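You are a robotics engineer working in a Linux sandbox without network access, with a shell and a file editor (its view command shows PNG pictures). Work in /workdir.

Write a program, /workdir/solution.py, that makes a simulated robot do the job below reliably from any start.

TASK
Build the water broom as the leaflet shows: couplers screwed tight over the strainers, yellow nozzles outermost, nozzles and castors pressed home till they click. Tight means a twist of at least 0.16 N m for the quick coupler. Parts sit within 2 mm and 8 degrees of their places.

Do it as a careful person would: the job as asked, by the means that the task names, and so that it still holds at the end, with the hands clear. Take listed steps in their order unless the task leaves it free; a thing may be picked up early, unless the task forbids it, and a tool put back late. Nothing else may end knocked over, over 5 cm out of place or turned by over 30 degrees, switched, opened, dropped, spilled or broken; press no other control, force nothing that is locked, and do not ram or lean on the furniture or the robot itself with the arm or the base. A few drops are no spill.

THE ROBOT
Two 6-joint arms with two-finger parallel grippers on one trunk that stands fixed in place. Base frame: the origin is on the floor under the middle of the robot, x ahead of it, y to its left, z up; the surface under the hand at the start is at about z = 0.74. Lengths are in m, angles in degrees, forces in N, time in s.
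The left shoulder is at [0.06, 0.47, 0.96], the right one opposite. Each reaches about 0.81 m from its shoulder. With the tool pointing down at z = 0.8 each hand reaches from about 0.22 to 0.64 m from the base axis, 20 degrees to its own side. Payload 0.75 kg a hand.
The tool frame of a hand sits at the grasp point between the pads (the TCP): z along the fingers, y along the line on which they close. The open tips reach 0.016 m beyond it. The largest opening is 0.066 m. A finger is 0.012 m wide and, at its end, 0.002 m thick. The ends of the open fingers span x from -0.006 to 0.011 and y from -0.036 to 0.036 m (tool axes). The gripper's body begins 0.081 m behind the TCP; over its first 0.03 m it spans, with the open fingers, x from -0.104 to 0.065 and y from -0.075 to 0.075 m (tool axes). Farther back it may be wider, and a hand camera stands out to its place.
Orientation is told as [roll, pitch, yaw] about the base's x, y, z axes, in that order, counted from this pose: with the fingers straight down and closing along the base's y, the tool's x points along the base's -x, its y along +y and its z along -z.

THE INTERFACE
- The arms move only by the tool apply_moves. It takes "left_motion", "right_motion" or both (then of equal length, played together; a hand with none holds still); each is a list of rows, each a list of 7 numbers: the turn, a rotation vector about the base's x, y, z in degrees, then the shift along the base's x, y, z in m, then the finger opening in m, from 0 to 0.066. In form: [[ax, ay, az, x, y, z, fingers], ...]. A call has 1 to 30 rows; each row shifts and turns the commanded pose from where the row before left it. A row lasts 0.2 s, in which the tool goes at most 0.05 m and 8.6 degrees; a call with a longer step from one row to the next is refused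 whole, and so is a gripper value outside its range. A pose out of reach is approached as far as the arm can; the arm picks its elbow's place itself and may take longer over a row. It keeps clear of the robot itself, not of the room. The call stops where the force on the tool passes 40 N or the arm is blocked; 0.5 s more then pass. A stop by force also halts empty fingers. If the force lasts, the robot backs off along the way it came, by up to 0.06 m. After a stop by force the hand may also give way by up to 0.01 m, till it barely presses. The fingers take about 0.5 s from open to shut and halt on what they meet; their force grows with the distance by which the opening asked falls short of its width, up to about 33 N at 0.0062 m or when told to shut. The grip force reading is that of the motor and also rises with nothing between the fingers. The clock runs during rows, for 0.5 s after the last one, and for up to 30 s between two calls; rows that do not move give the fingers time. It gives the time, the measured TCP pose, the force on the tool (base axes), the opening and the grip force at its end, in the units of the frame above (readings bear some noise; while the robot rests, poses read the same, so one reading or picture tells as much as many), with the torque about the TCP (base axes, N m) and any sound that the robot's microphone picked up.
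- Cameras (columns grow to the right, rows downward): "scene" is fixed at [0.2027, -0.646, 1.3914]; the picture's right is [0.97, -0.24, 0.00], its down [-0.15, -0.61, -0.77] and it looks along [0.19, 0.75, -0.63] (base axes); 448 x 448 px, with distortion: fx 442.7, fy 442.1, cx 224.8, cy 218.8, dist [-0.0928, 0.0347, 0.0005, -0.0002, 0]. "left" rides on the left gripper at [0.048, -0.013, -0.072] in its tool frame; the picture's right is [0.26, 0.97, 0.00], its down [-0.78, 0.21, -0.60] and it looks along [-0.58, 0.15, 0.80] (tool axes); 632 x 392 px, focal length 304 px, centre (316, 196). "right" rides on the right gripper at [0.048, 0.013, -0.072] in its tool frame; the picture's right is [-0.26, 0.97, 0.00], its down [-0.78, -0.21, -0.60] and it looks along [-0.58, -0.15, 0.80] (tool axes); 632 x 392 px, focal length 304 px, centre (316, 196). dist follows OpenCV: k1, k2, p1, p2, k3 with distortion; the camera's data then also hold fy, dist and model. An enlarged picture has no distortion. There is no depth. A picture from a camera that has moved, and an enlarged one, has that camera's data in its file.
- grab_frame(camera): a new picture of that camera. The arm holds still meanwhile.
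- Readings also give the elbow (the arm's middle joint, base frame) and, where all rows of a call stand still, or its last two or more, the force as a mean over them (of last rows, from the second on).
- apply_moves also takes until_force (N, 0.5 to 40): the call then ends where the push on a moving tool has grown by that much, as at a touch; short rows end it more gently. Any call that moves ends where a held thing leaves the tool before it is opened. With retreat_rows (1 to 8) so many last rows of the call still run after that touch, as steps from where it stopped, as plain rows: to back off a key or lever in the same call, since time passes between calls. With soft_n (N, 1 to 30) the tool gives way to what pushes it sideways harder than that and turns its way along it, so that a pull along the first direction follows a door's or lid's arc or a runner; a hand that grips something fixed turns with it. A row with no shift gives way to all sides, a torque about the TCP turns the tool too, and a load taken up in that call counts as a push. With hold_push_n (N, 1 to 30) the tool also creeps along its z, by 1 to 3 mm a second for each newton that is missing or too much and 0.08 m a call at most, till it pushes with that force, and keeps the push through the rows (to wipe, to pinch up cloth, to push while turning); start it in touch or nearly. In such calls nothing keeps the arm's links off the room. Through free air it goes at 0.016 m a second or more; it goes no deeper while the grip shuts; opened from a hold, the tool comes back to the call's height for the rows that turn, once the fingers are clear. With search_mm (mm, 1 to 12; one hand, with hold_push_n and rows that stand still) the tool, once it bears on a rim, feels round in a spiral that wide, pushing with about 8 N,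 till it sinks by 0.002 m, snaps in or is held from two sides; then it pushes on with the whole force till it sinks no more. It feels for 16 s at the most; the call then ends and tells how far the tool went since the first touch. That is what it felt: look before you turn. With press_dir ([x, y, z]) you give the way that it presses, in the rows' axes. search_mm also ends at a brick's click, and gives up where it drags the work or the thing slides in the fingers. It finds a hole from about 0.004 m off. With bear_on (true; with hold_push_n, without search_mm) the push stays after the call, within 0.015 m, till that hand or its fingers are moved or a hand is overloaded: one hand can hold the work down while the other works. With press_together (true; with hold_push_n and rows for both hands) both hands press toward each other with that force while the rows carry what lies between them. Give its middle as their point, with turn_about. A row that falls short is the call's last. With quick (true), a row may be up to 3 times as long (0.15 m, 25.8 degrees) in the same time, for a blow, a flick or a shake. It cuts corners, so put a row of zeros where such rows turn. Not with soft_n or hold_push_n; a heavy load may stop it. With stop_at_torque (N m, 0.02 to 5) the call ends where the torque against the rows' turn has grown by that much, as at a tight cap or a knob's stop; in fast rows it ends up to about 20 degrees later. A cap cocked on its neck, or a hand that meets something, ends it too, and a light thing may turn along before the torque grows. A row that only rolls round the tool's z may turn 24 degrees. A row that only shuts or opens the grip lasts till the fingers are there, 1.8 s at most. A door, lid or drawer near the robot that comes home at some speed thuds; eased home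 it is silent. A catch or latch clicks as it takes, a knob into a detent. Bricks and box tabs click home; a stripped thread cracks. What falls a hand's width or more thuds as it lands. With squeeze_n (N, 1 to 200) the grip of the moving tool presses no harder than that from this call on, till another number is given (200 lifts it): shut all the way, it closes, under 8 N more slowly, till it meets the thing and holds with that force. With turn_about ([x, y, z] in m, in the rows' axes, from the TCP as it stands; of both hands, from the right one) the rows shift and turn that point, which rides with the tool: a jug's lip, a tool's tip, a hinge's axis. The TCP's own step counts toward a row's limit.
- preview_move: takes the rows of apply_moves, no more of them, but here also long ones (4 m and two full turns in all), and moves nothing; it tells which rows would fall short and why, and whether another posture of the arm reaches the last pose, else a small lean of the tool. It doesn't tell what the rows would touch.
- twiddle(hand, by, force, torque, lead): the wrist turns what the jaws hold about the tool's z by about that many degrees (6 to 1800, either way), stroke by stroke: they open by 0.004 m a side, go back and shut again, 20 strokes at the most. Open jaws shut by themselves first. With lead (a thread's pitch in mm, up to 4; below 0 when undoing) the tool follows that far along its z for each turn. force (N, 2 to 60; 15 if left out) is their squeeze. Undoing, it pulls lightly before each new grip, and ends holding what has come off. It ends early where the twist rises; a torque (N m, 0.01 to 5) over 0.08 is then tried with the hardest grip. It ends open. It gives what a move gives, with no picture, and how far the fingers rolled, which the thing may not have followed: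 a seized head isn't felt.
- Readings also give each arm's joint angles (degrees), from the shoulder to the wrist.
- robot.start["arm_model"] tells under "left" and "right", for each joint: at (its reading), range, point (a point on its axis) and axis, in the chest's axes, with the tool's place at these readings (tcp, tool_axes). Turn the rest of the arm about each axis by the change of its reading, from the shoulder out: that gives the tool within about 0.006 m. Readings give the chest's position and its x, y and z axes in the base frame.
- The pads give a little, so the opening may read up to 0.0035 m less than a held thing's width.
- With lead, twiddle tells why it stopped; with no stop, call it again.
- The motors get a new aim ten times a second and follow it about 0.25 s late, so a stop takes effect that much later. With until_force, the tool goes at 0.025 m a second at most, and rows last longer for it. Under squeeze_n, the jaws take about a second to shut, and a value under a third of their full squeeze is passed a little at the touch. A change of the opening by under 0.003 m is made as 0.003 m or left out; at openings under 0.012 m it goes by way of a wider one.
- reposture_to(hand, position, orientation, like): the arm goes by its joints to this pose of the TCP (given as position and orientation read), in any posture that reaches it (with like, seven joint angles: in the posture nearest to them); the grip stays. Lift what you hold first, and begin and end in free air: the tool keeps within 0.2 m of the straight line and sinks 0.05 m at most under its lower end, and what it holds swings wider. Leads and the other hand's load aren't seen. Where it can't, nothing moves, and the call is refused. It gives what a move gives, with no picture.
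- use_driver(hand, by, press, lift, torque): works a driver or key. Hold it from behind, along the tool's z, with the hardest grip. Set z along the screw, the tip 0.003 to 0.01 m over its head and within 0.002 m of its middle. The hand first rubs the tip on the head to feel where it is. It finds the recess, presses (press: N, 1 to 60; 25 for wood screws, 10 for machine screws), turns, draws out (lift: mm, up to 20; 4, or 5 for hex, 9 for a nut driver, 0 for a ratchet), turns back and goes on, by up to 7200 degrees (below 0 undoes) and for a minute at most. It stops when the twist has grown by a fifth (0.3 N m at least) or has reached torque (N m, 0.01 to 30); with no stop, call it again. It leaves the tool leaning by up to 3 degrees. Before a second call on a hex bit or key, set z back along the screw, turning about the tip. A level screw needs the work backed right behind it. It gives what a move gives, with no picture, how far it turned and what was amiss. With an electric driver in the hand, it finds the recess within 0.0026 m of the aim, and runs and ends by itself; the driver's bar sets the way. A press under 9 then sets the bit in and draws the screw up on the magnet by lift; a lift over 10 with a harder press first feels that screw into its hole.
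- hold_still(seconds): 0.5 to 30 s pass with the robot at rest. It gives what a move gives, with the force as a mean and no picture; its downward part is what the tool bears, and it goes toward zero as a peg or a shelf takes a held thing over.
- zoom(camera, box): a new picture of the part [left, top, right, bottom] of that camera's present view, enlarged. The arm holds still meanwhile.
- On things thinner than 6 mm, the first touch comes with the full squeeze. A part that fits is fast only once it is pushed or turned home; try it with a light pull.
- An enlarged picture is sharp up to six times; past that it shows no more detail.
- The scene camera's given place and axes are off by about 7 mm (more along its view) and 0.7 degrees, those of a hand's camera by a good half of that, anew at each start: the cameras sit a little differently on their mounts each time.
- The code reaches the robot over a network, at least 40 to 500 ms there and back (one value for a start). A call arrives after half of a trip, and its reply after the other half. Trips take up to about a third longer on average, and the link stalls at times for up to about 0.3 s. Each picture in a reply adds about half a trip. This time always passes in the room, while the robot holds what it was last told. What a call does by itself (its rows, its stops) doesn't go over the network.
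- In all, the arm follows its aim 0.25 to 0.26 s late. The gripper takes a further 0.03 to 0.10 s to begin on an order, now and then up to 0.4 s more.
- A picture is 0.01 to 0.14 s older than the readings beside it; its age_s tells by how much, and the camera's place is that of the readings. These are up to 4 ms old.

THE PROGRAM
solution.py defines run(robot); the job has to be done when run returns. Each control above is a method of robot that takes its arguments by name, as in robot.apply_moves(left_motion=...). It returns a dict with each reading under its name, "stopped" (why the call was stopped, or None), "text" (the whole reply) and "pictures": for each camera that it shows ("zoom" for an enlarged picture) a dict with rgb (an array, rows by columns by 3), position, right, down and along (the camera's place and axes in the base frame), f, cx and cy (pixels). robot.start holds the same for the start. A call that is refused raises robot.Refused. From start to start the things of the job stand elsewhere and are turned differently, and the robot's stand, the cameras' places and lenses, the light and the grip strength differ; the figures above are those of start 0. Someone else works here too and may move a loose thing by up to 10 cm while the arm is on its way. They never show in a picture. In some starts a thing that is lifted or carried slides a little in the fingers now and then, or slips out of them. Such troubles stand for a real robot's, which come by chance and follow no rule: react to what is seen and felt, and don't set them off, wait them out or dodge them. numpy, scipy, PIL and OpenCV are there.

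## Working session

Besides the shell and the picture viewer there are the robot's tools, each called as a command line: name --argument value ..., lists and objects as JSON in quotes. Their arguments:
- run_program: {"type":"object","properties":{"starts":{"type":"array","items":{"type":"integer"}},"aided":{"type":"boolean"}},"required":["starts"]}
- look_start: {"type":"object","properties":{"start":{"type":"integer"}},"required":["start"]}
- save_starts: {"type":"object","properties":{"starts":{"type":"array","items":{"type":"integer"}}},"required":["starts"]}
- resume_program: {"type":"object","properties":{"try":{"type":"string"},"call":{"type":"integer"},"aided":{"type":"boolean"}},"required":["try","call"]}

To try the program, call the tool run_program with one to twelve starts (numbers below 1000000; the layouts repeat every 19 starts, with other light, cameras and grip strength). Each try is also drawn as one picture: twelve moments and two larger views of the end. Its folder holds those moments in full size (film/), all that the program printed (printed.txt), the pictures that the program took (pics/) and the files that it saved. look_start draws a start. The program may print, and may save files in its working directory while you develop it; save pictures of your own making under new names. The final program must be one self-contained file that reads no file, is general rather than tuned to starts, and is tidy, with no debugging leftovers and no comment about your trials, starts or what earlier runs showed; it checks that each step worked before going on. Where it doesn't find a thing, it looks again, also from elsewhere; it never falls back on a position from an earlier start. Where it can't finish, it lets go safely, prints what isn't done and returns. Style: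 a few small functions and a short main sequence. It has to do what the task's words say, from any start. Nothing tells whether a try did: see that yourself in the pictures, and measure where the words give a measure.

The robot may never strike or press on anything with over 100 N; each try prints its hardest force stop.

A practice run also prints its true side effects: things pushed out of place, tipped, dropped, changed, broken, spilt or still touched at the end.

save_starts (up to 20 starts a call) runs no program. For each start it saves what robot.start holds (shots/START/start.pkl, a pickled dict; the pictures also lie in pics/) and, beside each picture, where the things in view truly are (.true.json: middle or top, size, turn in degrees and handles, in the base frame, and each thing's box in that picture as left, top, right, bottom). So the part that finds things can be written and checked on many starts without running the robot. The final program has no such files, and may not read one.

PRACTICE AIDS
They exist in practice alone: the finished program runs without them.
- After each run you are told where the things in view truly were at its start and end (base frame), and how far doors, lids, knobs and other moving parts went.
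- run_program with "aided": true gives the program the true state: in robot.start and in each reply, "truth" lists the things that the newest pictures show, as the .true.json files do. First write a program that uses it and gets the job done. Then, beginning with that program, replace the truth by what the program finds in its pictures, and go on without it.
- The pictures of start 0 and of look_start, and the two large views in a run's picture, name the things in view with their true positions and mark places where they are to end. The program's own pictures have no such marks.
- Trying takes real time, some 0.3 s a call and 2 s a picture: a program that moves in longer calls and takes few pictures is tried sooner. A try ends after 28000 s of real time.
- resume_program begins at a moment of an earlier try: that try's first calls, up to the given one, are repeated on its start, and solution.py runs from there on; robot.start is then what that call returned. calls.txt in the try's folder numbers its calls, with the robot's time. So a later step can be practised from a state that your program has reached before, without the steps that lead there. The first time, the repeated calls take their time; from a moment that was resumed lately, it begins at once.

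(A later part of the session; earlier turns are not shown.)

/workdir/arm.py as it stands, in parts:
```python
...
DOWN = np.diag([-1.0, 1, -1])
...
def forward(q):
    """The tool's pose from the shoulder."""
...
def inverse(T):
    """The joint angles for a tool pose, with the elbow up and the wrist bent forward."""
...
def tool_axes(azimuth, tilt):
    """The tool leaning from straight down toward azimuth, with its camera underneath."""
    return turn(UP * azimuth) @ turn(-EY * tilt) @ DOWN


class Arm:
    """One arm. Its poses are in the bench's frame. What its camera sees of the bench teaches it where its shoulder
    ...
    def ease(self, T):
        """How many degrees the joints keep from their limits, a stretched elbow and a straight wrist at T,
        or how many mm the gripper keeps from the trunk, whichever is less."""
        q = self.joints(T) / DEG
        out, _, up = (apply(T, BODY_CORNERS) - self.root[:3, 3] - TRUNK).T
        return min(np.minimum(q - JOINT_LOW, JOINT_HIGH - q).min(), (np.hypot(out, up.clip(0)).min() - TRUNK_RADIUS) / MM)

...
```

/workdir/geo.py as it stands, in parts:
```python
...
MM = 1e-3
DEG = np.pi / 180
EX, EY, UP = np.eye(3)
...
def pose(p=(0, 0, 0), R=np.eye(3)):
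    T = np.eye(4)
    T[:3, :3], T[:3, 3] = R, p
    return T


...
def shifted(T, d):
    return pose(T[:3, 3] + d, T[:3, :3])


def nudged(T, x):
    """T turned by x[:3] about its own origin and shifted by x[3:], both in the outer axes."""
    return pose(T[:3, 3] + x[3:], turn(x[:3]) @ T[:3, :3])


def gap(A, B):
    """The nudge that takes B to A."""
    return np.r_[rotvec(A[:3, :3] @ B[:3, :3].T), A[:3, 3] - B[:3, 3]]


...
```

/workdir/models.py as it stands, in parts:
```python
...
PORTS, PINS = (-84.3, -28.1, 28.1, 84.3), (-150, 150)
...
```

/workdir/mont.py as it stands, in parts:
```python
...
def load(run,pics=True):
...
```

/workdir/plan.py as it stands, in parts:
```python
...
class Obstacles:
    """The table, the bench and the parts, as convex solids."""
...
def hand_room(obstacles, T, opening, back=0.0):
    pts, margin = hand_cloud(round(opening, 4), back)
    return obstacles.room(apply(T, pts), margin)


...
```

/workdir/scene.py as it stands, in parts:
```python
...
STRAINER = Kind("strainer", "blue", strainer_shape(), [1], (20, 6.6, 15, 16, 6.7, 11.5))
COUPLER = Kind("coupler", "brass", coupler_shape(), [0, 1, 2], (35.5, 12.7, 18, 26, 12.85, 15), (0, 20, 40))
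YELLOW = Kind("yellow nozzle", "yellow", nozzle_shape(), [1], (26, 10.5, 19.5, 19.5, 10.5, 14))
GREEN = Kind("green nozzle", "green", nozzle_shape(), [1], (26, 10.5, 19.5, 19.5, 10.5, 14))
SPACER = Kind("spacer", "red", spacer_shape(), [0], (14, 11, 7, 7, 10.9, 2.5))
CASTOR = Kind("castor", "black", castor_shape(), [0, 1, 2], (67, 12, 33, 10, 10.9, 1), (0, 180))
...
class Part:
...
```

```bash
cd /workdir && cat > k1.py <<'EOF'
from arm import *
from mont import load
np.set_printoptions(precision=2,suppress=True,linewidth=200)
def rd(r,h): return pose(np.array(r[h+'_position'])-[0.06,0.47*(1 if h=='left' else -1),0.96],Rotation.from_euler('xyz',r[h+'_orientation'],degrees=True).as_matrix()@DOWN)
D=[]
for run in ('017_start4','018_start4','019_start4','020_start4','021_start4','023_start4','024_start4'):
    C={}
    for n,k,r,dt in load(run,False):
        if n=='start' and 'left_position' in r: C={h:rd(r,h) for h in ('left','right')}
        if n!='apply_moves': continue
        h='left' if 'left_motion' in k else 'right'
        T=rd(r,h)
        if r['stopped'] and 'measured one' in r['stopped']: C[h]=T; continue
        if r['stopped'] or 'hold_push_n' in k: C.pop(h,None); continue
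        if h not in C: continue
        for row in k[h+'_motion']: C[h]=nudged(C[h],np.r_[np.array(row[:3])*DEG,row[3:6]])
        q=inverse(T); J=np.array([gap(forward(q+d*1e-5),forward(q))/1e-5 for d in np.eye(6)]).T
        tau=J.T@np.r_[r[h+'_torque'],r[h+'_force']]
        D.append((run,r['n'],h,(inverse(C[h])-q)/DEG,tau,q/DEG))
for d in D:
    if d[0]=='020_start4' or (d[0]=='021_start4' and d[1]<100): print(*d)
for run in sorted({d[0] for d in D}):
    e=np.array([d[3] for d in D if d[0]==run])*DEG; t=np.array([d[4] for d in D if d[0]==run])
    print(run,len(e),[ (round(np.polyfit(e[:,j],t[:,j],1)[0],1),round(np.corrcoef(e[:,j],t[:,j])[0,1],2)) for j in range(6)])
EOF
python3 k1.py | sed 's/np.float64//g'
```

```text
020_start4 346 right [-0.15 -0.1   0.02  0.58 -0.07 -0.62] [ 0.01 -0.17  0.27  0.05  0.34  0.  ] [ 53.28  74.44  32.26 -42.22  47.14  65.56]
020_start4 347 right [-0.09 -0.9   0.31 -0.64 -1.06 -0.72] [ 0.25  0.3   0.98 -0.17  0.75 -0.03] [ 36.25  74.62  36.63  48.    42.29 -67.34]
020_start4 348 right [-0.1  -0.89  0.48 -0.67 -0.77 -0.78] [-0.33 -0.61 -0.94  0.2  -0.6   0.05] [ 36.25  74.63  35.99  48.22  41.64 -69.3 ]
020_start4 349 right [-0.11 -0.8   0.29 -0.72 -0.66 -0.64] [-0.25 -0.2  -0.41  0.01 -0.34 -0.03] [ 36.26  74.53  36.2   47.78  42.08 -69.33]
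020_start4 352 right [-0.08 -0.87  0.4  -0.65 -0.91 -0.63] [-0.94  0.33 -0.03 -0.1  -0.24  0.06] [ 36.23  74.59  36.09  47.7   42.33 -69.35]
020_start4 356 right [ 0.07  0.03 -0.1  -0.97  0.24  0.59] [-0.31 -0.01 -0.56 -0.05 -0.28  0.01] [ 46.57  68.12  49.06 -18.55  20.13  25.69]
020_start4 357 right [ 0.58 -0.5   0.53 -1.24 -1.6   0.24] [-0.3  -0.2  -0.2  -0.02 -0.11 -0.01] [ 36.02  74.11  37.72  49.36  41.08 -69.42]
020_start4 358 right [ 0.57 -0.52  0.59 -1.5  -1.48  0.34] [-0.46  0.16  0.1  -0.07 -0.07  0.03] [ 36.03  74.11  37.7   51.16  40.79 -72.12]
020_start4 359 right [ 0.56 -0.5   0.57 -1.08 -1.61  0.33] [ 0.92  0.44  1.06 -0.07  0.87  0.01] [ 36.05  74.1   37.73  50.32  41.1  -72.12]
020_start4 362 right [ 0.57 -0.53  0.66 -1.02 -1.66  0.27] [-0.56  0.36  0.25 -0.06  0.01  0.06] [ 36.04  74.12  37.64  50.26  41.15 -72.05]
020_start4 363 right [ 0.79 -0.96  0.72 -2.14 -1.3   1.99] [-1.01 -0.52 -1.5   0.04 -0.89 -0.13] [ 38.45  70.86  43.76  45.33  31.52 -61.36]
020_start4 365 right [ 0.75 -0.63  0.07 -3.23 -0.68  2.83] [-1.06 -1.15 -1.49  0.15 -0.66  0.05] [ 40.48  68.73  48.08  38.35  24.   -48.39]
020_start4 367 right [ 0.73 -0.63  0.08 -4.28 -0.04  3.7 ] [-0.96 -0.13 -0.76  0.09 -0.43  0.12] [ 42.61  67.8   49.96  22.84  18.72 -26.7 ]
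020_start4 369 right [ 0.62 -0.56  0.01 -3.12  0.41  2.26] [-0.92 -0.48 -0.97  0.28 -0.49  0.35] [44.88 67.61 50.25 -2.28 17.53  4.79]
020_start4 371 right [ 0.44  1.14 -1.41 -0.83  0.85  1.3 ] [-0.47 -0.37  1.14 -0.05  0.61 -0.19] [ 47.2   67.89  49.43 -24.43  20.98  31.66]
020_start4 373 right [ 0.18  1.32 -1.88  1.09  0.76  0.04] [-0.98 -1.    1.49 -0.13  1.11 -0.29] [ 49.48  69.22  46.73 -37.04  27.43  49.44]
020_start4 375 right [-0.03  1.39 -1.96  1.01  0.12  0.36] [-0.41 -1.67  2.63  0.11  2.35 -0.32] [ 51.54  71.63  41.67 -41.45  35.99  59.06]
020_start4 377 right [-0.25  1.43 -2.01  0.94 -0.36  0.1 ] [ 0.36 -1.65  1.96  0.23  2.35 -0.23] [ 53.38  75.38  33.93 -42.57  45.59  65.3 ]
020_start4 379 right [-0.5   2.13 -3.64  1.48  0.27 -0.98] [ 0.35 -1.14  1.98  0.27  3.2  -0.04] [ 54.98  80.98  22.68 -42.04  56.01  69.09]
020_start4 381 right [-0.48  1.33 -2.23  1.69  0.41 -0.98] [-0.56 -0.18  0.72  0.01  1.12 -0.02] [ 54.96  81.78  21.26 -42.25  55.88  69.09]
020_start4 382 right [-0.15 -0.43 -0.32  0.98 -0.25 -0.34] [0.08 0.71 0.67 0.19 0.3  0.01] [ 56.58  73.06  34.21 -44.54  54.57  73.87]
021_start4 40 left [-0.85  1.69 -2.49 -0.11 -1.8  -0.1 ] [-0.25 -0.73  0.38  0.09  0.21 -0.02] [ -53.83   49.72   98.42 -118.86   32.54  144.11]
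021_start4 41 left [-1.11  1.05 -2.04  0.15 -1.74 -0.48] [ 0.14  0.06 -0.    0.02 -0.06  0.04] [ -53.86   49.71   98.37 -118.96   32.33  144.04]
021_start4 44 left [-0.63  1.22 -2.52  0.21 -1.41 -0.53] [-0.22  1.09  0.83  0.19 -0.21  0.04] [ -57.23   57.88   89.02 -121.78   30.95  144.33]
021_start4 45 left [-0.64  1.24 -2.57 -0.21 -1.61 -0.57] [ 0.    0.14  0.46  0.14 -0.09  0.06] [ -57.22   57.85   89.05 -123.19   31.07  145.33]
021_start4 46 left [-0.68  1.24 -2.5   0.06 -1.58 -0.4 ] [ 0.05 -0.48 -0.42 -0.07  0.14 -0.  ] [ -57.19   57.85   88.99 -123.46   31.04  145.17]
021_start4 47 left [-0.71  0.37 -1.72 -0.11 -1.57 -0.28] [-0.18  1.43  0.14  0.03 -0.27  0.02] [ -57.18   53.52   90.01 -118.67   29.18  139.37]
021_start4 50 left [-0.15  1.3  -2.66 -3.42 -0.07  3.04] [ 0.03  0.31  0.36 -0.14 -0.03 -0.06] [ -52.95   63.09   62.61   86.79   30.92 -108.21]
021_start4 53 left [-0.16  1.31 -2.68 -3.01 -0.18  2.69] [ 0.16 -0.24  0.08  0.01  0.13  0.02] [ -52.93   63.07   62.65   83.34   31.25 -107.78]
021_start4 54 left [-0.19  1.35 -2.78 -3.58  0.01  3.08] [ 0.29  0.15 -0.22  0.   -0.05 -0.05] [ -52.9    63.04   62.74   84.44   30.92 -108.55]
021_start4 57 left [-0.18  1.34 -2.78 -3.11  0.03  2.64] [ 0.42  0.03  0.36 -0.13  0.19 -0.06] [ -52.9    63.05   62.75   84.15   31.13 -108.48]
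021_start4 62 left [-0.17  1.26 -2.67 -3.27 -0.25  3.  ] [ 0.41 -0.09  0.26 -0.06  0.2   0.  ] [ -52.92   63.5    62.64   87.48   31.56 -111.67]
021_start4 65 left [-0.21  1.31 -2.74 -3.06 -0.11  2.58] [ 0.36  0.04  0.35 -0.09  0.22 -0.01] [ -52.88   63.45   62.71   86.6    31.39 -110.79]
021_start4 75 left [-0.01 -0.5   0.02 -0.33  0.14 -0.03] [-0.5   1.09 -0.02  0.04 -0.44  0.04] [ -53.03   63.01   63.89   89.2    31.34 -112.8 ]
021_start4 78 left [ 0.02 -0.44 -0.04 -0.13 -0.08 -0.01] [ 0.09 -0.03  0.06  0.05  0.05  0.04] [ -53.07   62.51   63.95   85.6    30.95 -110.52]
021_start4 88 left [-0.08 -0.42 -0.24 -0.91  0.22  0.53] [-0.04  0.4  -0.19  0.04 -0.24 -0.01] [ -52.94   62.35   65.6    92.27   30.85 -117.2 ]
021_start4 91 left [-0.12  0.06 -0.26  0.04 -0.12 -0.33] [ 0.45  0.24  0.69 -0.17  0.35 -0.03] [ -52.91   62.37   62.66   81.09   31.89 -106.8 ]
021_start4 92 left [-0.11 -0.14 -0.1   0.17 -0.   -0.46] [0.67 0.07 0.01 0.05 0.1  0.05] [ -52.91   63.2    61.07   77.59   32.31 -103.24]
021_start4 93 left [-0.1  -0.11 -0.13  0.13 -0.1  -0.37] [ 0.23  0.56  0.91 -0.18  0.26  0.02] [ -52.92   63.18   61.11   77.84   32.65 -103.45]
021_start4 96 left [-0.12 -0.1  -0.15 -0.3   0.3  -0.03] [ 0.09  0.1  -0.36  0.08 -0.19  0.01] [ -52.91   63.17   61.13   78.34   32.05 -103.97]
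021_start4 97 left [-0.1  -0.12 -0.15 -0.5   0.34  0.04] [-0.47 -0.07 -0.16  0.04 -0.16  0.02] [ -52.92   63.19   61.13   78.37   32.42 -103.84]
017_start4 6 [((-100.9), (-0.49)), ((-255.5), (-1.0)), ((-238.9), (-0.96)), ((-23.3), (-0.95)), ((-23.2), (-0.15)), ((-3.0), (-0.61))]
018_start4 27 [((77.8), (0.53)), ((-58.7), (-0.56)), ((1.4), (0.02)), ((3.7), (0.47)), ((-12.4), (-0.22)), ((-0.0), (-0.0))]
019_start4 59 [((71.6), (0.39)), ((-40.0), (-0.53)), ((2.6), (0.04)), ((4.3), (0.25)), ((-4.0), (-0.08)), ((4.7), (0.31))]
020_start4 21 [((-32.1), (-0.44)), ((-23.6), (-0.61)), ((-38.7), (-0.72)), ((0.0), (0.0)), ((27.9), (0.36)), ((1.7), (0.26))]
021_start4 23 [((13.9), (0.2)), ((-15.2), (-0.42)), ((-1.9), (-0.12)), ((1.3), (0.34)), ((0.3), (0.02)), ((-0.9), (-0.56))]
023_start4 48 [((1.7), (0.02)), ((-13.1), (-0.22)), ((-8.2), (-0.2)), ((-0.5), (-0.11)), ((3.7), (0.1)), ((-0.1), (-0.1))]
```

```bash
cd /workdir && cat > k2.py <<'EOF'
exec(open('k1.py').read().split('D=[]')[0])
L={e[2]['n']:e[2] for e in load('024_start4',False)}
h='right'; T0=rd(L[467],h)
for n,ds in ((470,(20,30,40)),(473,(30,45,60)),(476,(50,65,80)),(479,(10,25,40))):
    r=L[n]; q=inverse(rd(r,h)); J=np.array([gap(forward(q+d*1e-5),forward(q))/1e-5 for d in np.eye(6)]).T
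    tau=J.T@np.r_[r[h+'_torque'],r[h+'_force']]
    print(n,'q',q/DEG,'tau',tau)
    for d in ds:
        e=inverse(shifted(T0,-UP*d*MM))-q
        print('   d',d,'e',e/DEG,'K',-tau/e)
EOF
python3 k2.py
```

```text
470 q [31.96 43.06 76.61  2.33 23.65  0.65] tau [ 0.06 -6.83 -3.35  0.03 -0.75 -0.  ]
   d 20 e [ 0.27  0.95  0.29 -0.62  1.89  0.17] K [-11.86 410.77 670.23   2.55  22.74   1.17]
   d 30 e [ 0.27  1.96  0.68 -0.52  0.49  0.07] K [-11.86 199.77 283.59   3.    87.63   3.  ]
   d 40 e [ 0.27  3.    1.   -0.42 -0.88 -0.05] K [-11.86 130.32 191.41   3.72 -48.7   -4.27]
473 q [31.77 44.49 76.89  2.04 19.95  0.71] tau [ -1.37 -10.62  -6.15  -0.1   -1.78   0.01]
   d 30 e [ 0.46  0.53  0.4  -0.24  4.19  0.01] K [ 170.26 1158.54  880.08  -23.1    24.35 -136.57]
   d 45 e [ 0.46  2.11  0.87 -0.09  2.15 -0.17] K [170.26 288.88 407.22 -65.73  47.53   4.85]
   d 60 e [ 0.46  3.77  1.19  0.1   0.17 -0.36] K [170.26 161.47 297.13  56.78 614.85   2.21]
476 q [31.66 45.9  76.8   2.38 16.32  0.63] tau [ -1.11 -16.02  -9.33   0.03  -2.85   0.05]
   d 50 e [ 0.57  1.24  1.08 -0.36  5.11 -0.15] K [112.11 737.59 496.56   4.17  31.9   20.1 ]
   d 65 e [ 0.57  2.93  1.35 -0.17  3.15 -0.36] K [112.11 313.09 396.2    8.94  51.71   8.49]
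   d 80 e [ 0.57  4.7   1.48  0.06  1.26 -0.6 ] K [112.11 195.51 361.61 -25.53 129.1    5.07]
479 q [31.95 44.74 76.68  2.37 20.99  0.84] tau [-0.13 -3.6  -5.61  0.12 -2.64  0.12]
   d 10 e [ 0.27 -1.7  -0.23 -0.75  5.97  0.07] K [   26.64  -121.38 -1378.31     9.15    25.37   -98.54]
   d 25 e [ 0.27 -0.23  0.43 -0.62  3.85 -0.08] K [  26.64 -887.99  754.45   11.06   39.39   88.14]
   d 40 e [ 0.27  1.32  0.94 -0.47  1.78 -0.24] K [ 26.64 156.14 342.05  14.59  85.05  27.92]
```

```bash
cd /workdir && ls shots; cat t9.py t8.py t7.py | head -90
```

```text
0
1
10
11
12
13
14
15
16
17
18
2
3
4
5
6
7
8
9
from dev import pickle,np
from plan import *
import sys,time,json
KN={'jet strainer':STRAINER,'quick coupler':COUPLER,'yellow nozzle':YELLOW,'green nozzle':GREEN,'height spacer':SPACER,'swivel castor':CASTOR}
def fake(hand,B):
    a=Arm.__new__(Arm); a.hand=hand; a.side=1 if hand=='left' else -1; a.shoulder=np.array([0.06,0.47*a.side,0.96]); a.base=inv(B); a.error=np.zeros(6); return a
S=pickle.load(open(f'runs/{sys.argv[1]}/state.pkl','rb')); arms=[fake(h,inv(S['arms'][0][0])) for h in ('left','right')]
parts=[Part([k for k in KINDS if k.name==n][0],T) for n,T in S['parts']]
steps=[(STRAINER,y,PORT_TOP-11) for y in PORTS]+[(COUPLER,y,35) for y in PORTS]+[(k,y,57.5) for k,y in zip((YELLOW,GREEN,GREEN,YELLOW),PORTS)]+[(SPACER,y,33) for y in PINS]+[(CASTOR,y,47) for y in PINS]
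for kind,y,z in steps:
    seat=np.array([0,y,z])*MM; t0=time.time(); P=Planner(arms,parts,kind,seat); out=f'{kind.name} {y} '
    for k in range(3):
        m=P.best()
        if m is None or m.grasp is None: out+='NONE'; break
        out+=f'| {m.grasp.arm.hand[0]} tilt {m.grasp.tilt/DEG:.0f} m {m.merit:.1f}/{m.grasp.merit:.1f} {"direct" if m.direct else "relay"} {(m.part.centre*1e3).round()} '
        m.part.T=m.tool@inv(m.grasp.G)
        if m.direct: m.part.seat=y; break
    print(out,round(time.time()-t0,1))
from dev import draw,tile,load,pickle,np,readpose
from plan import *
S=pickle.load(open('runs/010_start0/state.pkl','rb')); L=load('010_start0'); ims=[]
A=S['arms']
for i,e in enumerate(L):
    if e[0]=='grab_frame' and i>len(L)-8:
        r=L[i-1][2]; pic=Picture(e[2]['pictures']['right'])
        C=A[1][0]@nudged(pic.read@inv(A[1][3]),A[1][1])@A[1][2]; T=A[0][0]@nudged(readpose(r,'left'),A[0][1])
        im=cv2.convertScaleAbs(np.sqrt(pic.rgb/255.)*255); im=cv2.resize(im,None,fx=2,fy=2)
        for lo,hi in BODY:
            for a in itertools.product(*zip(lo,hi)):
                for k in range(3):
                    b=list(a); b[k]=hi[k]; uv=pic.project(apply(inv(C)@T,np.array([a,b])*MM))*2
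                    cv2.line(im,*[tuple(int(x) for x in p) for p in uv],(0,255,255),1)
        for u,v in pic.project(apply(inv(C)@T,[c*[1,s,1]*MM for b in (0,20,44,65,88) for c in finger_section(0.066,b) for s in (-1,1)]))*2: cv2.circle(im,(int(u),int(v)),2,(255,0,0),-1)
        ims.append(im[::-1,::-1][:,300:964])
tile(ims,cols=3)
from dev import *
from scene import *
import partcal as pc, sys
V=pickle.load(open('t2.pkl','rb')); W,PAR=pickle.load(open('partviews2.pkl','rb'))
BARS={0:(.552,-.005),1:(.552,.095),2:(.552,.045),3:(.552,-.005),4:(.552,-.005),5:(.552,.145),6:(.602,.045),7:(.552,-.005),8:(.552,.145),9:(.552,.095)}
KN={'jet strainer':STRAINER,'quick coupler':COUPLER,'yellow nozzle':YELLOW,'green nozzle':GREEN,'height spacer':SPACER,'swivel castor':CASTOR}
Z=[]
for s in range(10):
    L=load(f'009_start{s}'); truth=L[0][2]['truth']; B=pose((BARS[s][0]-0.0022,BARS[s][1],0.74)); i=-1
    for e in L:
        if e[0]=='grab_frame':
            i+=1; base,T,scr=V[s][i][:3]; M=inv(scr[0][1]); scr=[(fingers_shape(0.066),inv(M),MM)]
            f=fit([base],[(BENCH,PLACE)],T,swaying(T[:3,3],inv(M)[:3,3],1,3),scr); T=f[0]; C=B@inv(T)
            l=np.log(base.smooth+6); uv=base.project(apply(T,grid((-0.29,0.04),(-0.27,0.3),0.01))); free=~outline(base,scr[0][0].corners,inv(M),4)&~outline(base,BENCH.corners,T)
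            uv=uv[base.inside(uv)]; uv=uv[base.sample(uv,free.astype(np.uint8))>0]; table=np.median(base.sample(uv,l),0) if len(uv) else None
        if e[0]=='zoom':
            pic=Picture(e[2]['pictures']['zoom']); t=min(truth,key=lambda t:np.linalg.norm(pic.project(apply(inv(pic.read),t['centre']))-[316,196]))
            Z.append(dict(s=s,i=i,data=e[2]['pictures']['zoom'],t=t,C=C,B=B,M=M,table=table,n=f[2]))
pickle.dump(Z,open('zooms.pkl','wb'))
views={k:[] for k in ('strainer','coupler','nozzle','spacer')}
for z in Z:
    kind=KN[z['t']['name']]; key=z['t']['name'].split()[-1]
    if key not in views or len(views[key])>=12 or z['n']<900: continue
    pic=Picture(z['data']); C,M,t=z['C'],z['M'],z['t']; c=np.array(t['centre']); scr=[(fingers_shape(0.066),inv(M),MM),(BENCH,inv(C)@z['B'],-MM)]
    free=~outline(pic,scr[0][0].corners,inv(M),10); cov=outline(pic,[circle(kind.height/2,0)*[1,1,0]+c],inv(C))
    if (cov&free).sum()<0.99*cov.sum(): continue
    sup=0.757 if t['foot_top_z'][0]>0.75 else 0.74
    ev,k,P,sh=recognise(pic,C,[kind],np.r_[c[:2],sup],z['table'],free,scr)[0]
    if ev<0.97: continue
    zc=sup+(kind.height/2 if t['tilt']<20 else dict(strainer=6.6,coupler=12.7,nozzle=10.5)[key]*MM)
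    m=apply(P,UP*kind.height/2); ray=unit(m-C[:3,3]); P=shifted(P,ray*(zc-m[2])/ray[2])
    T=inv(C)@P; sp=spread(2,2); r=unit(T[:3,3]); sp[3:,3:]=(np.eye(3)-np.outer(r,r))*2*MM
    views[key].append(dict(pics=[pic],T=T,screens=scr,spread=sp))
PAR['coupler']['c']=0.8
for k in views:
    print(k)
    for reach in (4,3,3): calibrate(pc.B[k],PAR[k],views[k]+W.get(k,[]),list(PAR[k]),reach=reach,pw=0.3)
```

```bash
cd /workdir && cat > lay.py <<'EOF'
from plan import *
import json,glob,pickle
np.set_printoptions(linewidth=200,suppress=True,precision=1)
KN={'jet strainer':STRAINER,'quick coupler':COUPLER,'yellow nozzle':YELLOW,'green nozzle':GREEN,'height spacer':SPACER,'swivel castor':CASTOR}
def things(s):
    out={}
    for f in glob.glob(f'shots/{s}/pics/*.true.json'):
        for t in json.load(open(f))['things']: out[(t['name'],tuple(t['centre']))]=t
    return list(out.values())
def fake(hand,bar):
    a=Arm.__new__(Arm); a.hand=hand; a.side=1 if hand=='left' else -1
    a.root=pose(np.array([0.06-bar[0],0.47*a.side-bar[1],0.22])); a.offsets=np.zeros(6); a.bias=np.eye(4); a.error=np.zeros(6); a.held=None; return a
if __name__=='__main__':
    for s in range(19):
        T=things(s); print(s,[t['centre'] for t in T if t['name']=='spray bar'],len([t for t in T if t['name'] in KN]),[t['centre'] for t in T if t['name']=='broom leaflet'])
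EOF
python3 lay.py; for s in 0 1 4; do grep -h bench runs/01[013]_start$s/say.txt | head -2; done
```

```text
0 [] 16 []
1 [] 16 []
2 [] 16 []
3 [] 16 []
4 [] 16 []
5 [] 16 []
6 [] 16 []
7 [] 16 []
8 [] 16 []
9 [] 16 []
10 [] 16 []
11 [] 16 []
12 [] 16 []
13 [] 16 []
14 [] 16 []
15 [] 16 []
16 [] 16 []
17 [] 16 []
18 [] 16 []
[3] bench left 0.87818545 1000 [-1.86  2.18 -0.04  8.66  7.41 -0.57] [552.18  -2.97 740.  ]
[11] bench right 0.9013388 1005 [ 0.97  1.79 -3.02 -0.6   3.68  0.47] [552.18  -2.97 740.  ]
[3] bench left 0.86840373 1305 [-4.38  2.94 -0.11 11.64 17.59  1.88] [563.58 109.6  740.  ]
[12] bench right 0.87938434 1039 [-0.91  0.99  0.29 11.32 14.12 -2.86] [563.58 109.6  740.  ]
[3] bench left 0.8330832 966 [ 0.25  3.24  0.01 12.49 -0.98  0.29] [564.13  -7.7  740.  ]
[12] bench right 0.89241207 873 [-0.93 -0.92  4.37 23.19 -7.04 -3.39] [564.13  -7.7  740.  ]
```

```bash
cd /workdir && export OMP_NUM_THREADS=1 OPENBLAS_NUM_THREADS=1 && cat > t10.py <<'EOF'
from lay import *
def run_len(ok):
    best=(0,0); i=0
    for k,g in itertools.groupby(ok):
        n=len(list(g))
        if k: best=max(best,(n,i))
        i+=n
    return best
H=np.arange(-120,121,4)*DEG
for bx in (0.55,0.60):
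  for by in (-0.005,0.045,0.095,0.145):
    arms=[fake(h,(bx,by)) for h in ('left','right')]
    for y in PORTS:
        obs=Obstacles([Part(COUPLER,pose(np.array([0,o,33])*MM)) for o in PORTS if o!=y]); out=f'{bx} {by} {y:6.1f} '
        for z in (61,41):
            res=[]
            for arm in arms:
                for tilt in (30,38,46,52,57,62,66):
                    Ts=[pose(np.array([0,y,z])*MM,tool_axes(a,tilt*DEG))@pose(-UP*(0.007 if z>50 else 0.011)) for a in H]
                    ok=[arm.ease(T)>6 and hand_room(obs,T,0.040)>-1*MM for T in Ts]
                    n,i=run_len(ok); res.append((4*(n-1),arm.hand[0],tilt,round(H[i]/DEG)))
            out+=' | '+str(sorted(res)[::-1][:3])
        print(out)
EOF
python3 t10.py
```

```text
0.55 -0.005  -84.3  | [(124, 'r', 38, -24), (124, 'r', 30, -24), (52, 'r', 57, 44)] | [(116, 'r', 30, -20), (40, 'r', 38, 56), (36, 'r', 46, 60)]
0.55 -0.005  -28.1  | [(92, 'r', 38, -4), (76, 'r', 30, 4), (36, 'r', 46, 52)] | [(20, 'r', 30, 4), (8, 'r', 38, 76), (-4, 'r', 66, -120)]
0.55 -0.005   28.1  | [(84, 'l', 38, -84), (64, 'l', 30, -76), (36, 'r', 38, 28)] | [(12, 'l', 30, -24), (4, 'l', 38, -80), (-4, 'r', 66, -120)]
0.55 -0.005   84.3  | [(120, 'l', 38, -100), (116, 'l', 30, -96), (52, 'l', 57, -96)] | [(112, 'l', 30, -96), (40, 'l', 38, -96), (36, 'l', 46, -96)]
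0.55 0.045  -84.3  | [(92, 'r', 38, -4), (84, 'r', 30, 0), (40, 'r', 62, -4)] | [(76, 'r', 30, 4), (28, 'r', 46, 60), (28, 'r', 38, 56)]
0.55 0.045  -28.1  | [(76, 'l', 38, -80), (56, 'l', 30, -72), (44, 'r', 38, 24)] | [(8, 'l', 30, -24), (-4, 'r', 66, -120), (-4, 'r', 62, -120)]
0.55 0.045   28.1  | [(116, 'l', 38, -96), (108, 'l', 30, -92), (44, 'l', 46, -24)] | [(40, 'l', 30, -24), (20, 'l', 38, -96), (-4, 'r', 66, -120)]
0.55 0.045   84.3  | [(148, 'l', 38, -108), (148, 'l', 30, -108), (52, 'l', 57, -28)] | [(132, 'l', 30, -108), (44, 'l', 38, -100), (36, 'l', 46, -96)]
0.55 0.095  -84.3  | [(72, 'l', 38, -80), (64, 'r', 46, 12), (52, 'r', 38, 20)] | [(12, 'r', 46, 60), (12, 'r', 38, 56), (4, 'l', 30, -24)]
0.55 0.095  -28.1  | [(112, 'l', 38, -96), (104, 'l', 30, -92), (40, 'l', 57, -24)] | [(36, 'l', 30, -24), (-4, 'r', 66, -120), (-4, 'r', 62, -120)]
0.55 0.095   28.1  | [(144, 'l', 38, -108), (144, 'l', 30, -108), (52, 'l', 46, -100)] | [(48, 'l', 30, -24), (24, 'l', 38, -100), (-4, 'r', 66, -120)]
0.55 0.095   84.3  | [(180, 'l', 30, -120), (76, 'l', 38, -20), (60, 'l', 52, -96)] | [(132, 'l', 30, -108), (44, 'l', 38, -100), (36, 'l', 46, -96)]
0.55 0.145  -84.3  | [(108, 'l', 38, -92), (100, 'l', 30, -88), (40, 'l', 46, -24)] | [(32, 'l', 30, -24), (-4, 'r', 66, -120), (-4, 'r', 62, -120)]
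0.55 0.145  -28.1  | [(140, 'l', 38, -104), (140, 'l', 30, -104), (48, 'l', 66, -24)] | [(48, 'l', 30, -24), (-4, 'r', 66, -120), (-4, 'r', 62, -120)]
0.55 0.145   28.1  | [(176, 'l', 30, -120), (72, 'l', 38, -20), (52, 'l', 46, -100)] | [(48, 'l', 30, -24), (24, 'l', 38, -100), (-4, 'r', 66, -120)]
0.55 0.145   84.3  | [(196, 'l', 30, -120), (80, 'l', 38, -12), (64, 'l', 52, -96)] | [(132, 'l', 30, -108), (44, 'l', 38, -100), (36, 'l', 46, -96)]
0.6 -0.005  -84.3  | [(84, 'r', 38, -8), (68, 'r', 30, 0), (36, 'r', 62, -8)] | [(64, 'r', 30, 4), (20, 'r', 38, 56), (16, 'r', 46, 60)]
0.6 -0.005  -28.1  | [(36, 'r', 38, 20), (20, 'r', 46, 48), (16, 'r', 62, 8)] | [(-4, 'r', 66, -120), (-4, 'r', 62, -120), (-4, 'r', 57, -120)]
0.6 -0.005   28.1  | [(20, 'l', 38, -48), (16, 'l', 52, -68), (16, 'l', 46, -64)] | [(-4, 'r', 66, -120), (-4, 'r', 62, -120), (-4, 'r', 57, -120)]
0.6 -0.005   84.3  | [(80, 'l', 38, -76), (56, 'l', 30, -64), (36, 'l', 46, -28)] | [(56, 'l', 30, -64), (16, 'l', 46, -76), (16, 'l', 38, -72)]
0.6 0.045  -84.3  | [(60, 'r', 46, 8), (44, 'r', 38, 16), (24, 'r', 66, 8)] | [(4, 'r', 46, 60), (0, 'r', 38, 56), (-4, 'r', 66, -120)]
0.6 0.045  -28.1  | [(12, 'l', 52, -64), (12, 'l', 46, -60), (8, 'l', 66, -24)] | [(-4, 'r', 66, -120), (-4, 'r', 62, -120), (-4, 'r', 57, -120)]
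0.6 0.045   28.1  | [(72, 'l', 38, -72), (52, 'l', 30, -64), (28, 'l', 62, -24)] | [(12, 'l', 30, -24), (-4, 'r', 66, -120), (-4, 'r', 62, -120)]
0.6 0.045   84.3  | [(108, 'l', 38, -88), (100, 'l', 30, -84), (48, 'l', 57, -28)] | [(96, 'l', 30, -80), (28, 'l', 38, -84), (24, 'l', 46, -84)]
0.6 0.095  -84.3  | [(16, 'r', 52, 32), (8, 'l', 57, -24), (8, 'l', 52, -60)] | [(-4, 'r', 66, -120), (-4, 'r', 62, -120), (-4, 'r', 57, -120)]
0.6 0.095  -28.1  | [(72, 'l', 38, -72), (44, 'l', 30, -60), (28, 'l', 57, -24)] | [(8, 'l', 30, -24), (-4, 'r', 66, -120), (-4, 'r', 62, -120)]
0.6 0.095   28.1  | [(104, 'l', 38, -84), (96, 'l', 30, -80), (44, 'l', 57, -24)] | [(36, 'l', 30, -24), (8, 'l', 38, -84), (-4, 'r', 66, -120)]
0.6 0.095   84.3  | [(128, 'l', 38, -92), (128, 'l', 30, -92), (52, 'l', 57, -88)] | [(116, 'l', 30, -92), (36, 'l', 38, -92), (28, 'l', 46, -88)]
0.6 0.145  -84.3  | [(64, 'l', 38, -68), (32, 'l', 30, -52), (24, 'l', 62, -24)] | [(0, 'l', 30, -24), (-4, 'r', 66, -120), (-4, 'r', 62, -120)]
0.6 0.145  -28.1  | [(100, 'l', 38, -84), (92, 'l', 30, -80), (40, 'l', 62, -24)] | [(36, 'l', 30, -24), (-4, 'r', 66, -120), (-4, 'r', 62, -120)]
0.6 0.145   28.1  | [(128, 'l', 38, -92), (128, 'l', 30, -92), (48, 'l', 57, -24)] | [(48, 'l', 30, -24), (16, 'l', 38, -92), (-4, 'r', 66, -120)]
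0.6 0.145   84.3  | [(152, 'l', 30, -100), (72, 'l', 38, -20), (68, 'l', 52, -96)] | [(124, 'l', 30, -100), (40, 'l', 38, -96), (32, 'l', 46, -92)]
```

```bash
cd /workdir && export OMP_NUM_THREADS=1 OPENBLAS_NUM_THREADS=1 && cat > t10.py <<'EOF'
from lay import *
def run_len(ok):
    best=(0,0); i=0
    for k,g in itertools.groupby(ok):
        n=len(list(g))
        if k: best=max(best,(n,i))
        i+=n
    return best
H=np.arange(-120,121,4)*DEG
for bx,by in ((0.55,-0.005),(0.55,0.045),(0.55,0.145),(0.60,-0.005),(0.60,0.045),(0.60,0.095)):
    arms=[fake(h,(bx,by)) for h in ('left','right')]
    order=sorted(PORTS,key=lambda y:abs(y*MM+by))
    for k,y in enumerate(order):
        obs=Obstacles([Part(COUPLER,pose(np.array([0,o,33])*MM)) for o in order[:k]]+[Part(STRAINER,pose(np.array([0,o,33.8])*MM)) for o in order[k+1:]]); out=f'{bx} {by} {y:6.1f} '
        for z in (61,43):
            res=[]
            for arm in arms:
                for tilt in (30,34,38,42,46,50,54,58,62,66):
                    Ts=[pose(np.array([0,y,z])*MM,tool_axes(a,tilt*DEG))@pose(-UP*(0.009 if z>50 else 0.011)) for a in H]
                    ok=[arm.ease(T)>5 and hand_room(obs,T,0.037)>-1.5*MM for T in Ts]
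                    n,i=run_len(ok); res.append((4*(n-1),arm.hand[0],tilt,round(H[i]/DEG)))
            out+=' | '+str(sorted(res)[::-1][:3])
        print(out)
EOF
python3 t10.py
```

```text
0.55 -0.005   28.1  | [(92, 'l', 42, -88), (84, 'l', 38, -84), (84, 'l', 34, -84)] | [(84, 'l', 42, -84), (84, 'l', 38, -84), (76, 'l', 34, -80)]
0.55 -0.005  -28.1  | [(100, 'r', 42, -8), (92, 'r', 38, -4), (92, 'r', 34, -4)] | [(92, 'r', 42, -4), (92, 'r', 38, -4), (84, 'r', 34, 0)]
0.55 -0.005   84.3  | [(124, 'l', 38, -100), (124, 'l', 34, -100), (116, 'l', 30, -96)] | [(116, 'l', 38, -96), (116, 'l', 34, -96), (116, 'l', 30, -96)]
0.55 -0.005  -84.3  | [(132, 'r', 38, -28), (124, 'r', 34, -24), (124, 'r', 30, -24)] | [(124, 'r', 38, -24), (124, 'r', 34, -24), (124, 'r', 30, -24)]
0.55 0.045  -28.1  | [(88, 'l', 42, -88), (84, 'l', 38, -84), (76, 'l', 34, -80)] | [(80, 'l', 42, -84), (76, 'l', 38, -80), (72, 'l', 34, -80)]
0.55 0.045  -84.3  | [(100, 'r', 42, -8), (100, 'r', 38, -8), (92, 'r', 34, -4)] | [(96, 'r', 42, -8), (92, 'r', 38, -4), (92, 'r', 34, -4)]
0.55 0.045   28.1  | [(120, 'l', 42, -100), (120, 'l', 38, -100), (116, 'l', 34, -96)] | [(116, 'l', 38, -96), (112, 'l', 34, -96), (112, 'l', 30, -96)]
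0.55 0.045   84.3  | [(152, 'l', 34, -112), (148, 'l', 38, -108), (148, 'l', 30, -108)] | [(132, 'l', 30, -108), (128, 'l', 34, -104), (60, 'l', 38, -100)]
0.55 0.145  -84.3  | [(112, 'l', 42, -96), (112, 'l', 38, -96), (112, 'l', 34, -96)] | [(104, 'l', 38, -92), (104, 'l', 34, -92), (104, 'l', 30, -92)]
0.55 0.145  -28.1  | [(144, 'l', 38, -108), (144, 'l', 34, -108), (144, 'l', 30, -108)] | [(132, 'l', 30, -108), (128, 'l', 34, -104), (124, 'l', 38, -100)]
0.55 0.145   28.1  | [(176, 'l', 30, -120), (168, 'l', 34, -112), (76, 'l', 38, -24)] | [(132, 'l', 30, -108), (128, 'l', 34, -104), (56, 'l', 42, -100)]
0.55 0.145   84.3  | [(196, 'l', 30, -120), (188, 'l', 34, -112), (84, 'l', 38, -12)] | [(132, 'l', 30, -108), (72, 'l', 34, -104), (60, 'l', 42, -100)]
0.6 -0.005   28.1  | [(56, 'l', 46, -68), (48, 'l', 42, -64), (32, 'l', 38, -56)] | [(48, 'l', 46, -64), (40, 'l', 42, -60), (24, 'l', 38, -52)]
0.6 -0.005  -28.1  | [(60, 'r', 46, 8), (56, 'r', 42, 12), (44, 'r', 38, 16)] | [(56, 'r', 46, 12), (48, 'r', 42, 16), (36, 'r', 38, 20)]
0.6 -0.005   84.3  | [(88, 'l', 42, -80), (80, 'l', 38, -76), (80, 'l', 34, -76)] | [(80, 'l', 42, -76), (80, 'l', 38, -76), (72, 'l', 34, -72)]
0.6 -0.005  -84.3  | [(92, 'r', 42, -12), (88, 'r', 38, -8), (84, 'r', 34, -8)] | [(88, 'r', 42, -8), (84, 'r', 38, -8), (80, 'r', 34, -4)]
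0.6 0.045  -28.1  | [(56, 'l', 50, -68), (48, 'l', 46, -64), (40, 'l', 42, -60)] | [(40, 'l', 46, -60), (32, 'l', 42, -56), (20, 'l', 62, -36)]
0.6 0.045  -84.3  | [(68, 'r', 46, 4), (60, 'r', 42, 8), (52, 'r', 38, 12)] | [(52, 'r', 42, 12), (44, 'r', 38, 16), (32, 'r', 46, 8)]
0.6 0.045   28.1  | [(88, 'l', 46, -80), (84, 'l', 42, -80), (80, 'l', 38, -76)] | [(80, 'l', 42, -76), (72, 'l', 38, -72), (64, 'l', 34, -68)]
0.6 0.045   84.3  | [(112, 'l', 42, -88), (112, 'l', 38, -88), (112, 'l', 34, -88)] | [(104, 'l', 38, -84), (104, 'l', 34, -84), (104, 'l', 30, -84)]
0.6 0.095  -84.3  | [(48, 'l', 50, -64), (40, 'l', 46, -60), (32, 'l', 42, -56)] | [(32, 'l', 46, -56), (20, 'l', 42, -52), (16, 'l', 62, -36)]
0.6 0.095  -28.1  | [(84, 'l', 46, -80), (80, 'l', 42, -76), (76, 'l', 38, -76)] | [(76, 'l', 42, -76), (72, 'l', 38, -72), (60, 'l', 34, -68)]
0.6 0.095   28.1  | [(112, 'l', 42, -88), (108, 'l', 38, -88), (104, 'l', 34, -84)] | [(104, 'l', 42, -84), (104, 'l', 38, -84), (104, 'l', 34, -84)]
0.6 0.095   84.3  | [(136, 'l', 38, -96), (136, 'l', 34, -96), (132, 'l', 30, -96)] | [(116, 'l', 38, -92), (116, 'l', 34, -92), (116, 'l', 30, -92)]
```

```bash
cd /workdir && ls runs/00[12]*/pics | head -60; cat runs/001_start0/calls.txt 2>/dev/null | head -30
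```

```text
000_left.json
000_left.png
000_right.json
000_right.png
000_scene.json
000_scene.png
```

```bash
cd /workdir && ls runs | head -8; for r in runs/002* runs/003* runs/004*; do echo $r; ls $r $r/pics | grep -v json | tr '\n' ' ' | cut -c1-900; echo; done; ls *.png v/
```

```text
002_start1
003_start0
004_start4
005_start5
006_start4
007_start14
007_start3
007_start7
runs/002_start1
runs/002_start1: pics  runs/002_start1/pics: 000_left.png 000_right.png 000_scene.png 

runs/003_start0
runs/003_start0: calls.txt film film.png pics printed.txt solution.py  runs/003_start0/pics: 000_left.png 000_right.png 000_scene.png 001_zoom.png 002_zoom.png 004_right.png 005_left.png 

runs/004_start4
runs/004_start4: calls.txt film film.png pics printed.txt solution.py  runs/004_start4/pics: 000_left.png 000_right.png 000_scene.png 004_right.png 005_zoom.png 006_zoom.png 007_zoom.png 009_right.png 011_right.png 014_right.png 016_zoom.png 017_zoom.png 018_zoom.png 019_zoom.png 020_zoom.png 021_zoom.png 

v/:
a.png
b.pngls: cannot access '*.png': No such file or directory
```

```bash
cd /workdir && python3 mont.py v/a.png 3 1 0.8 runs/004_start4/pics/0{16,17,18,19,20,21}_zoom.png
```

```text
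(no output)
```

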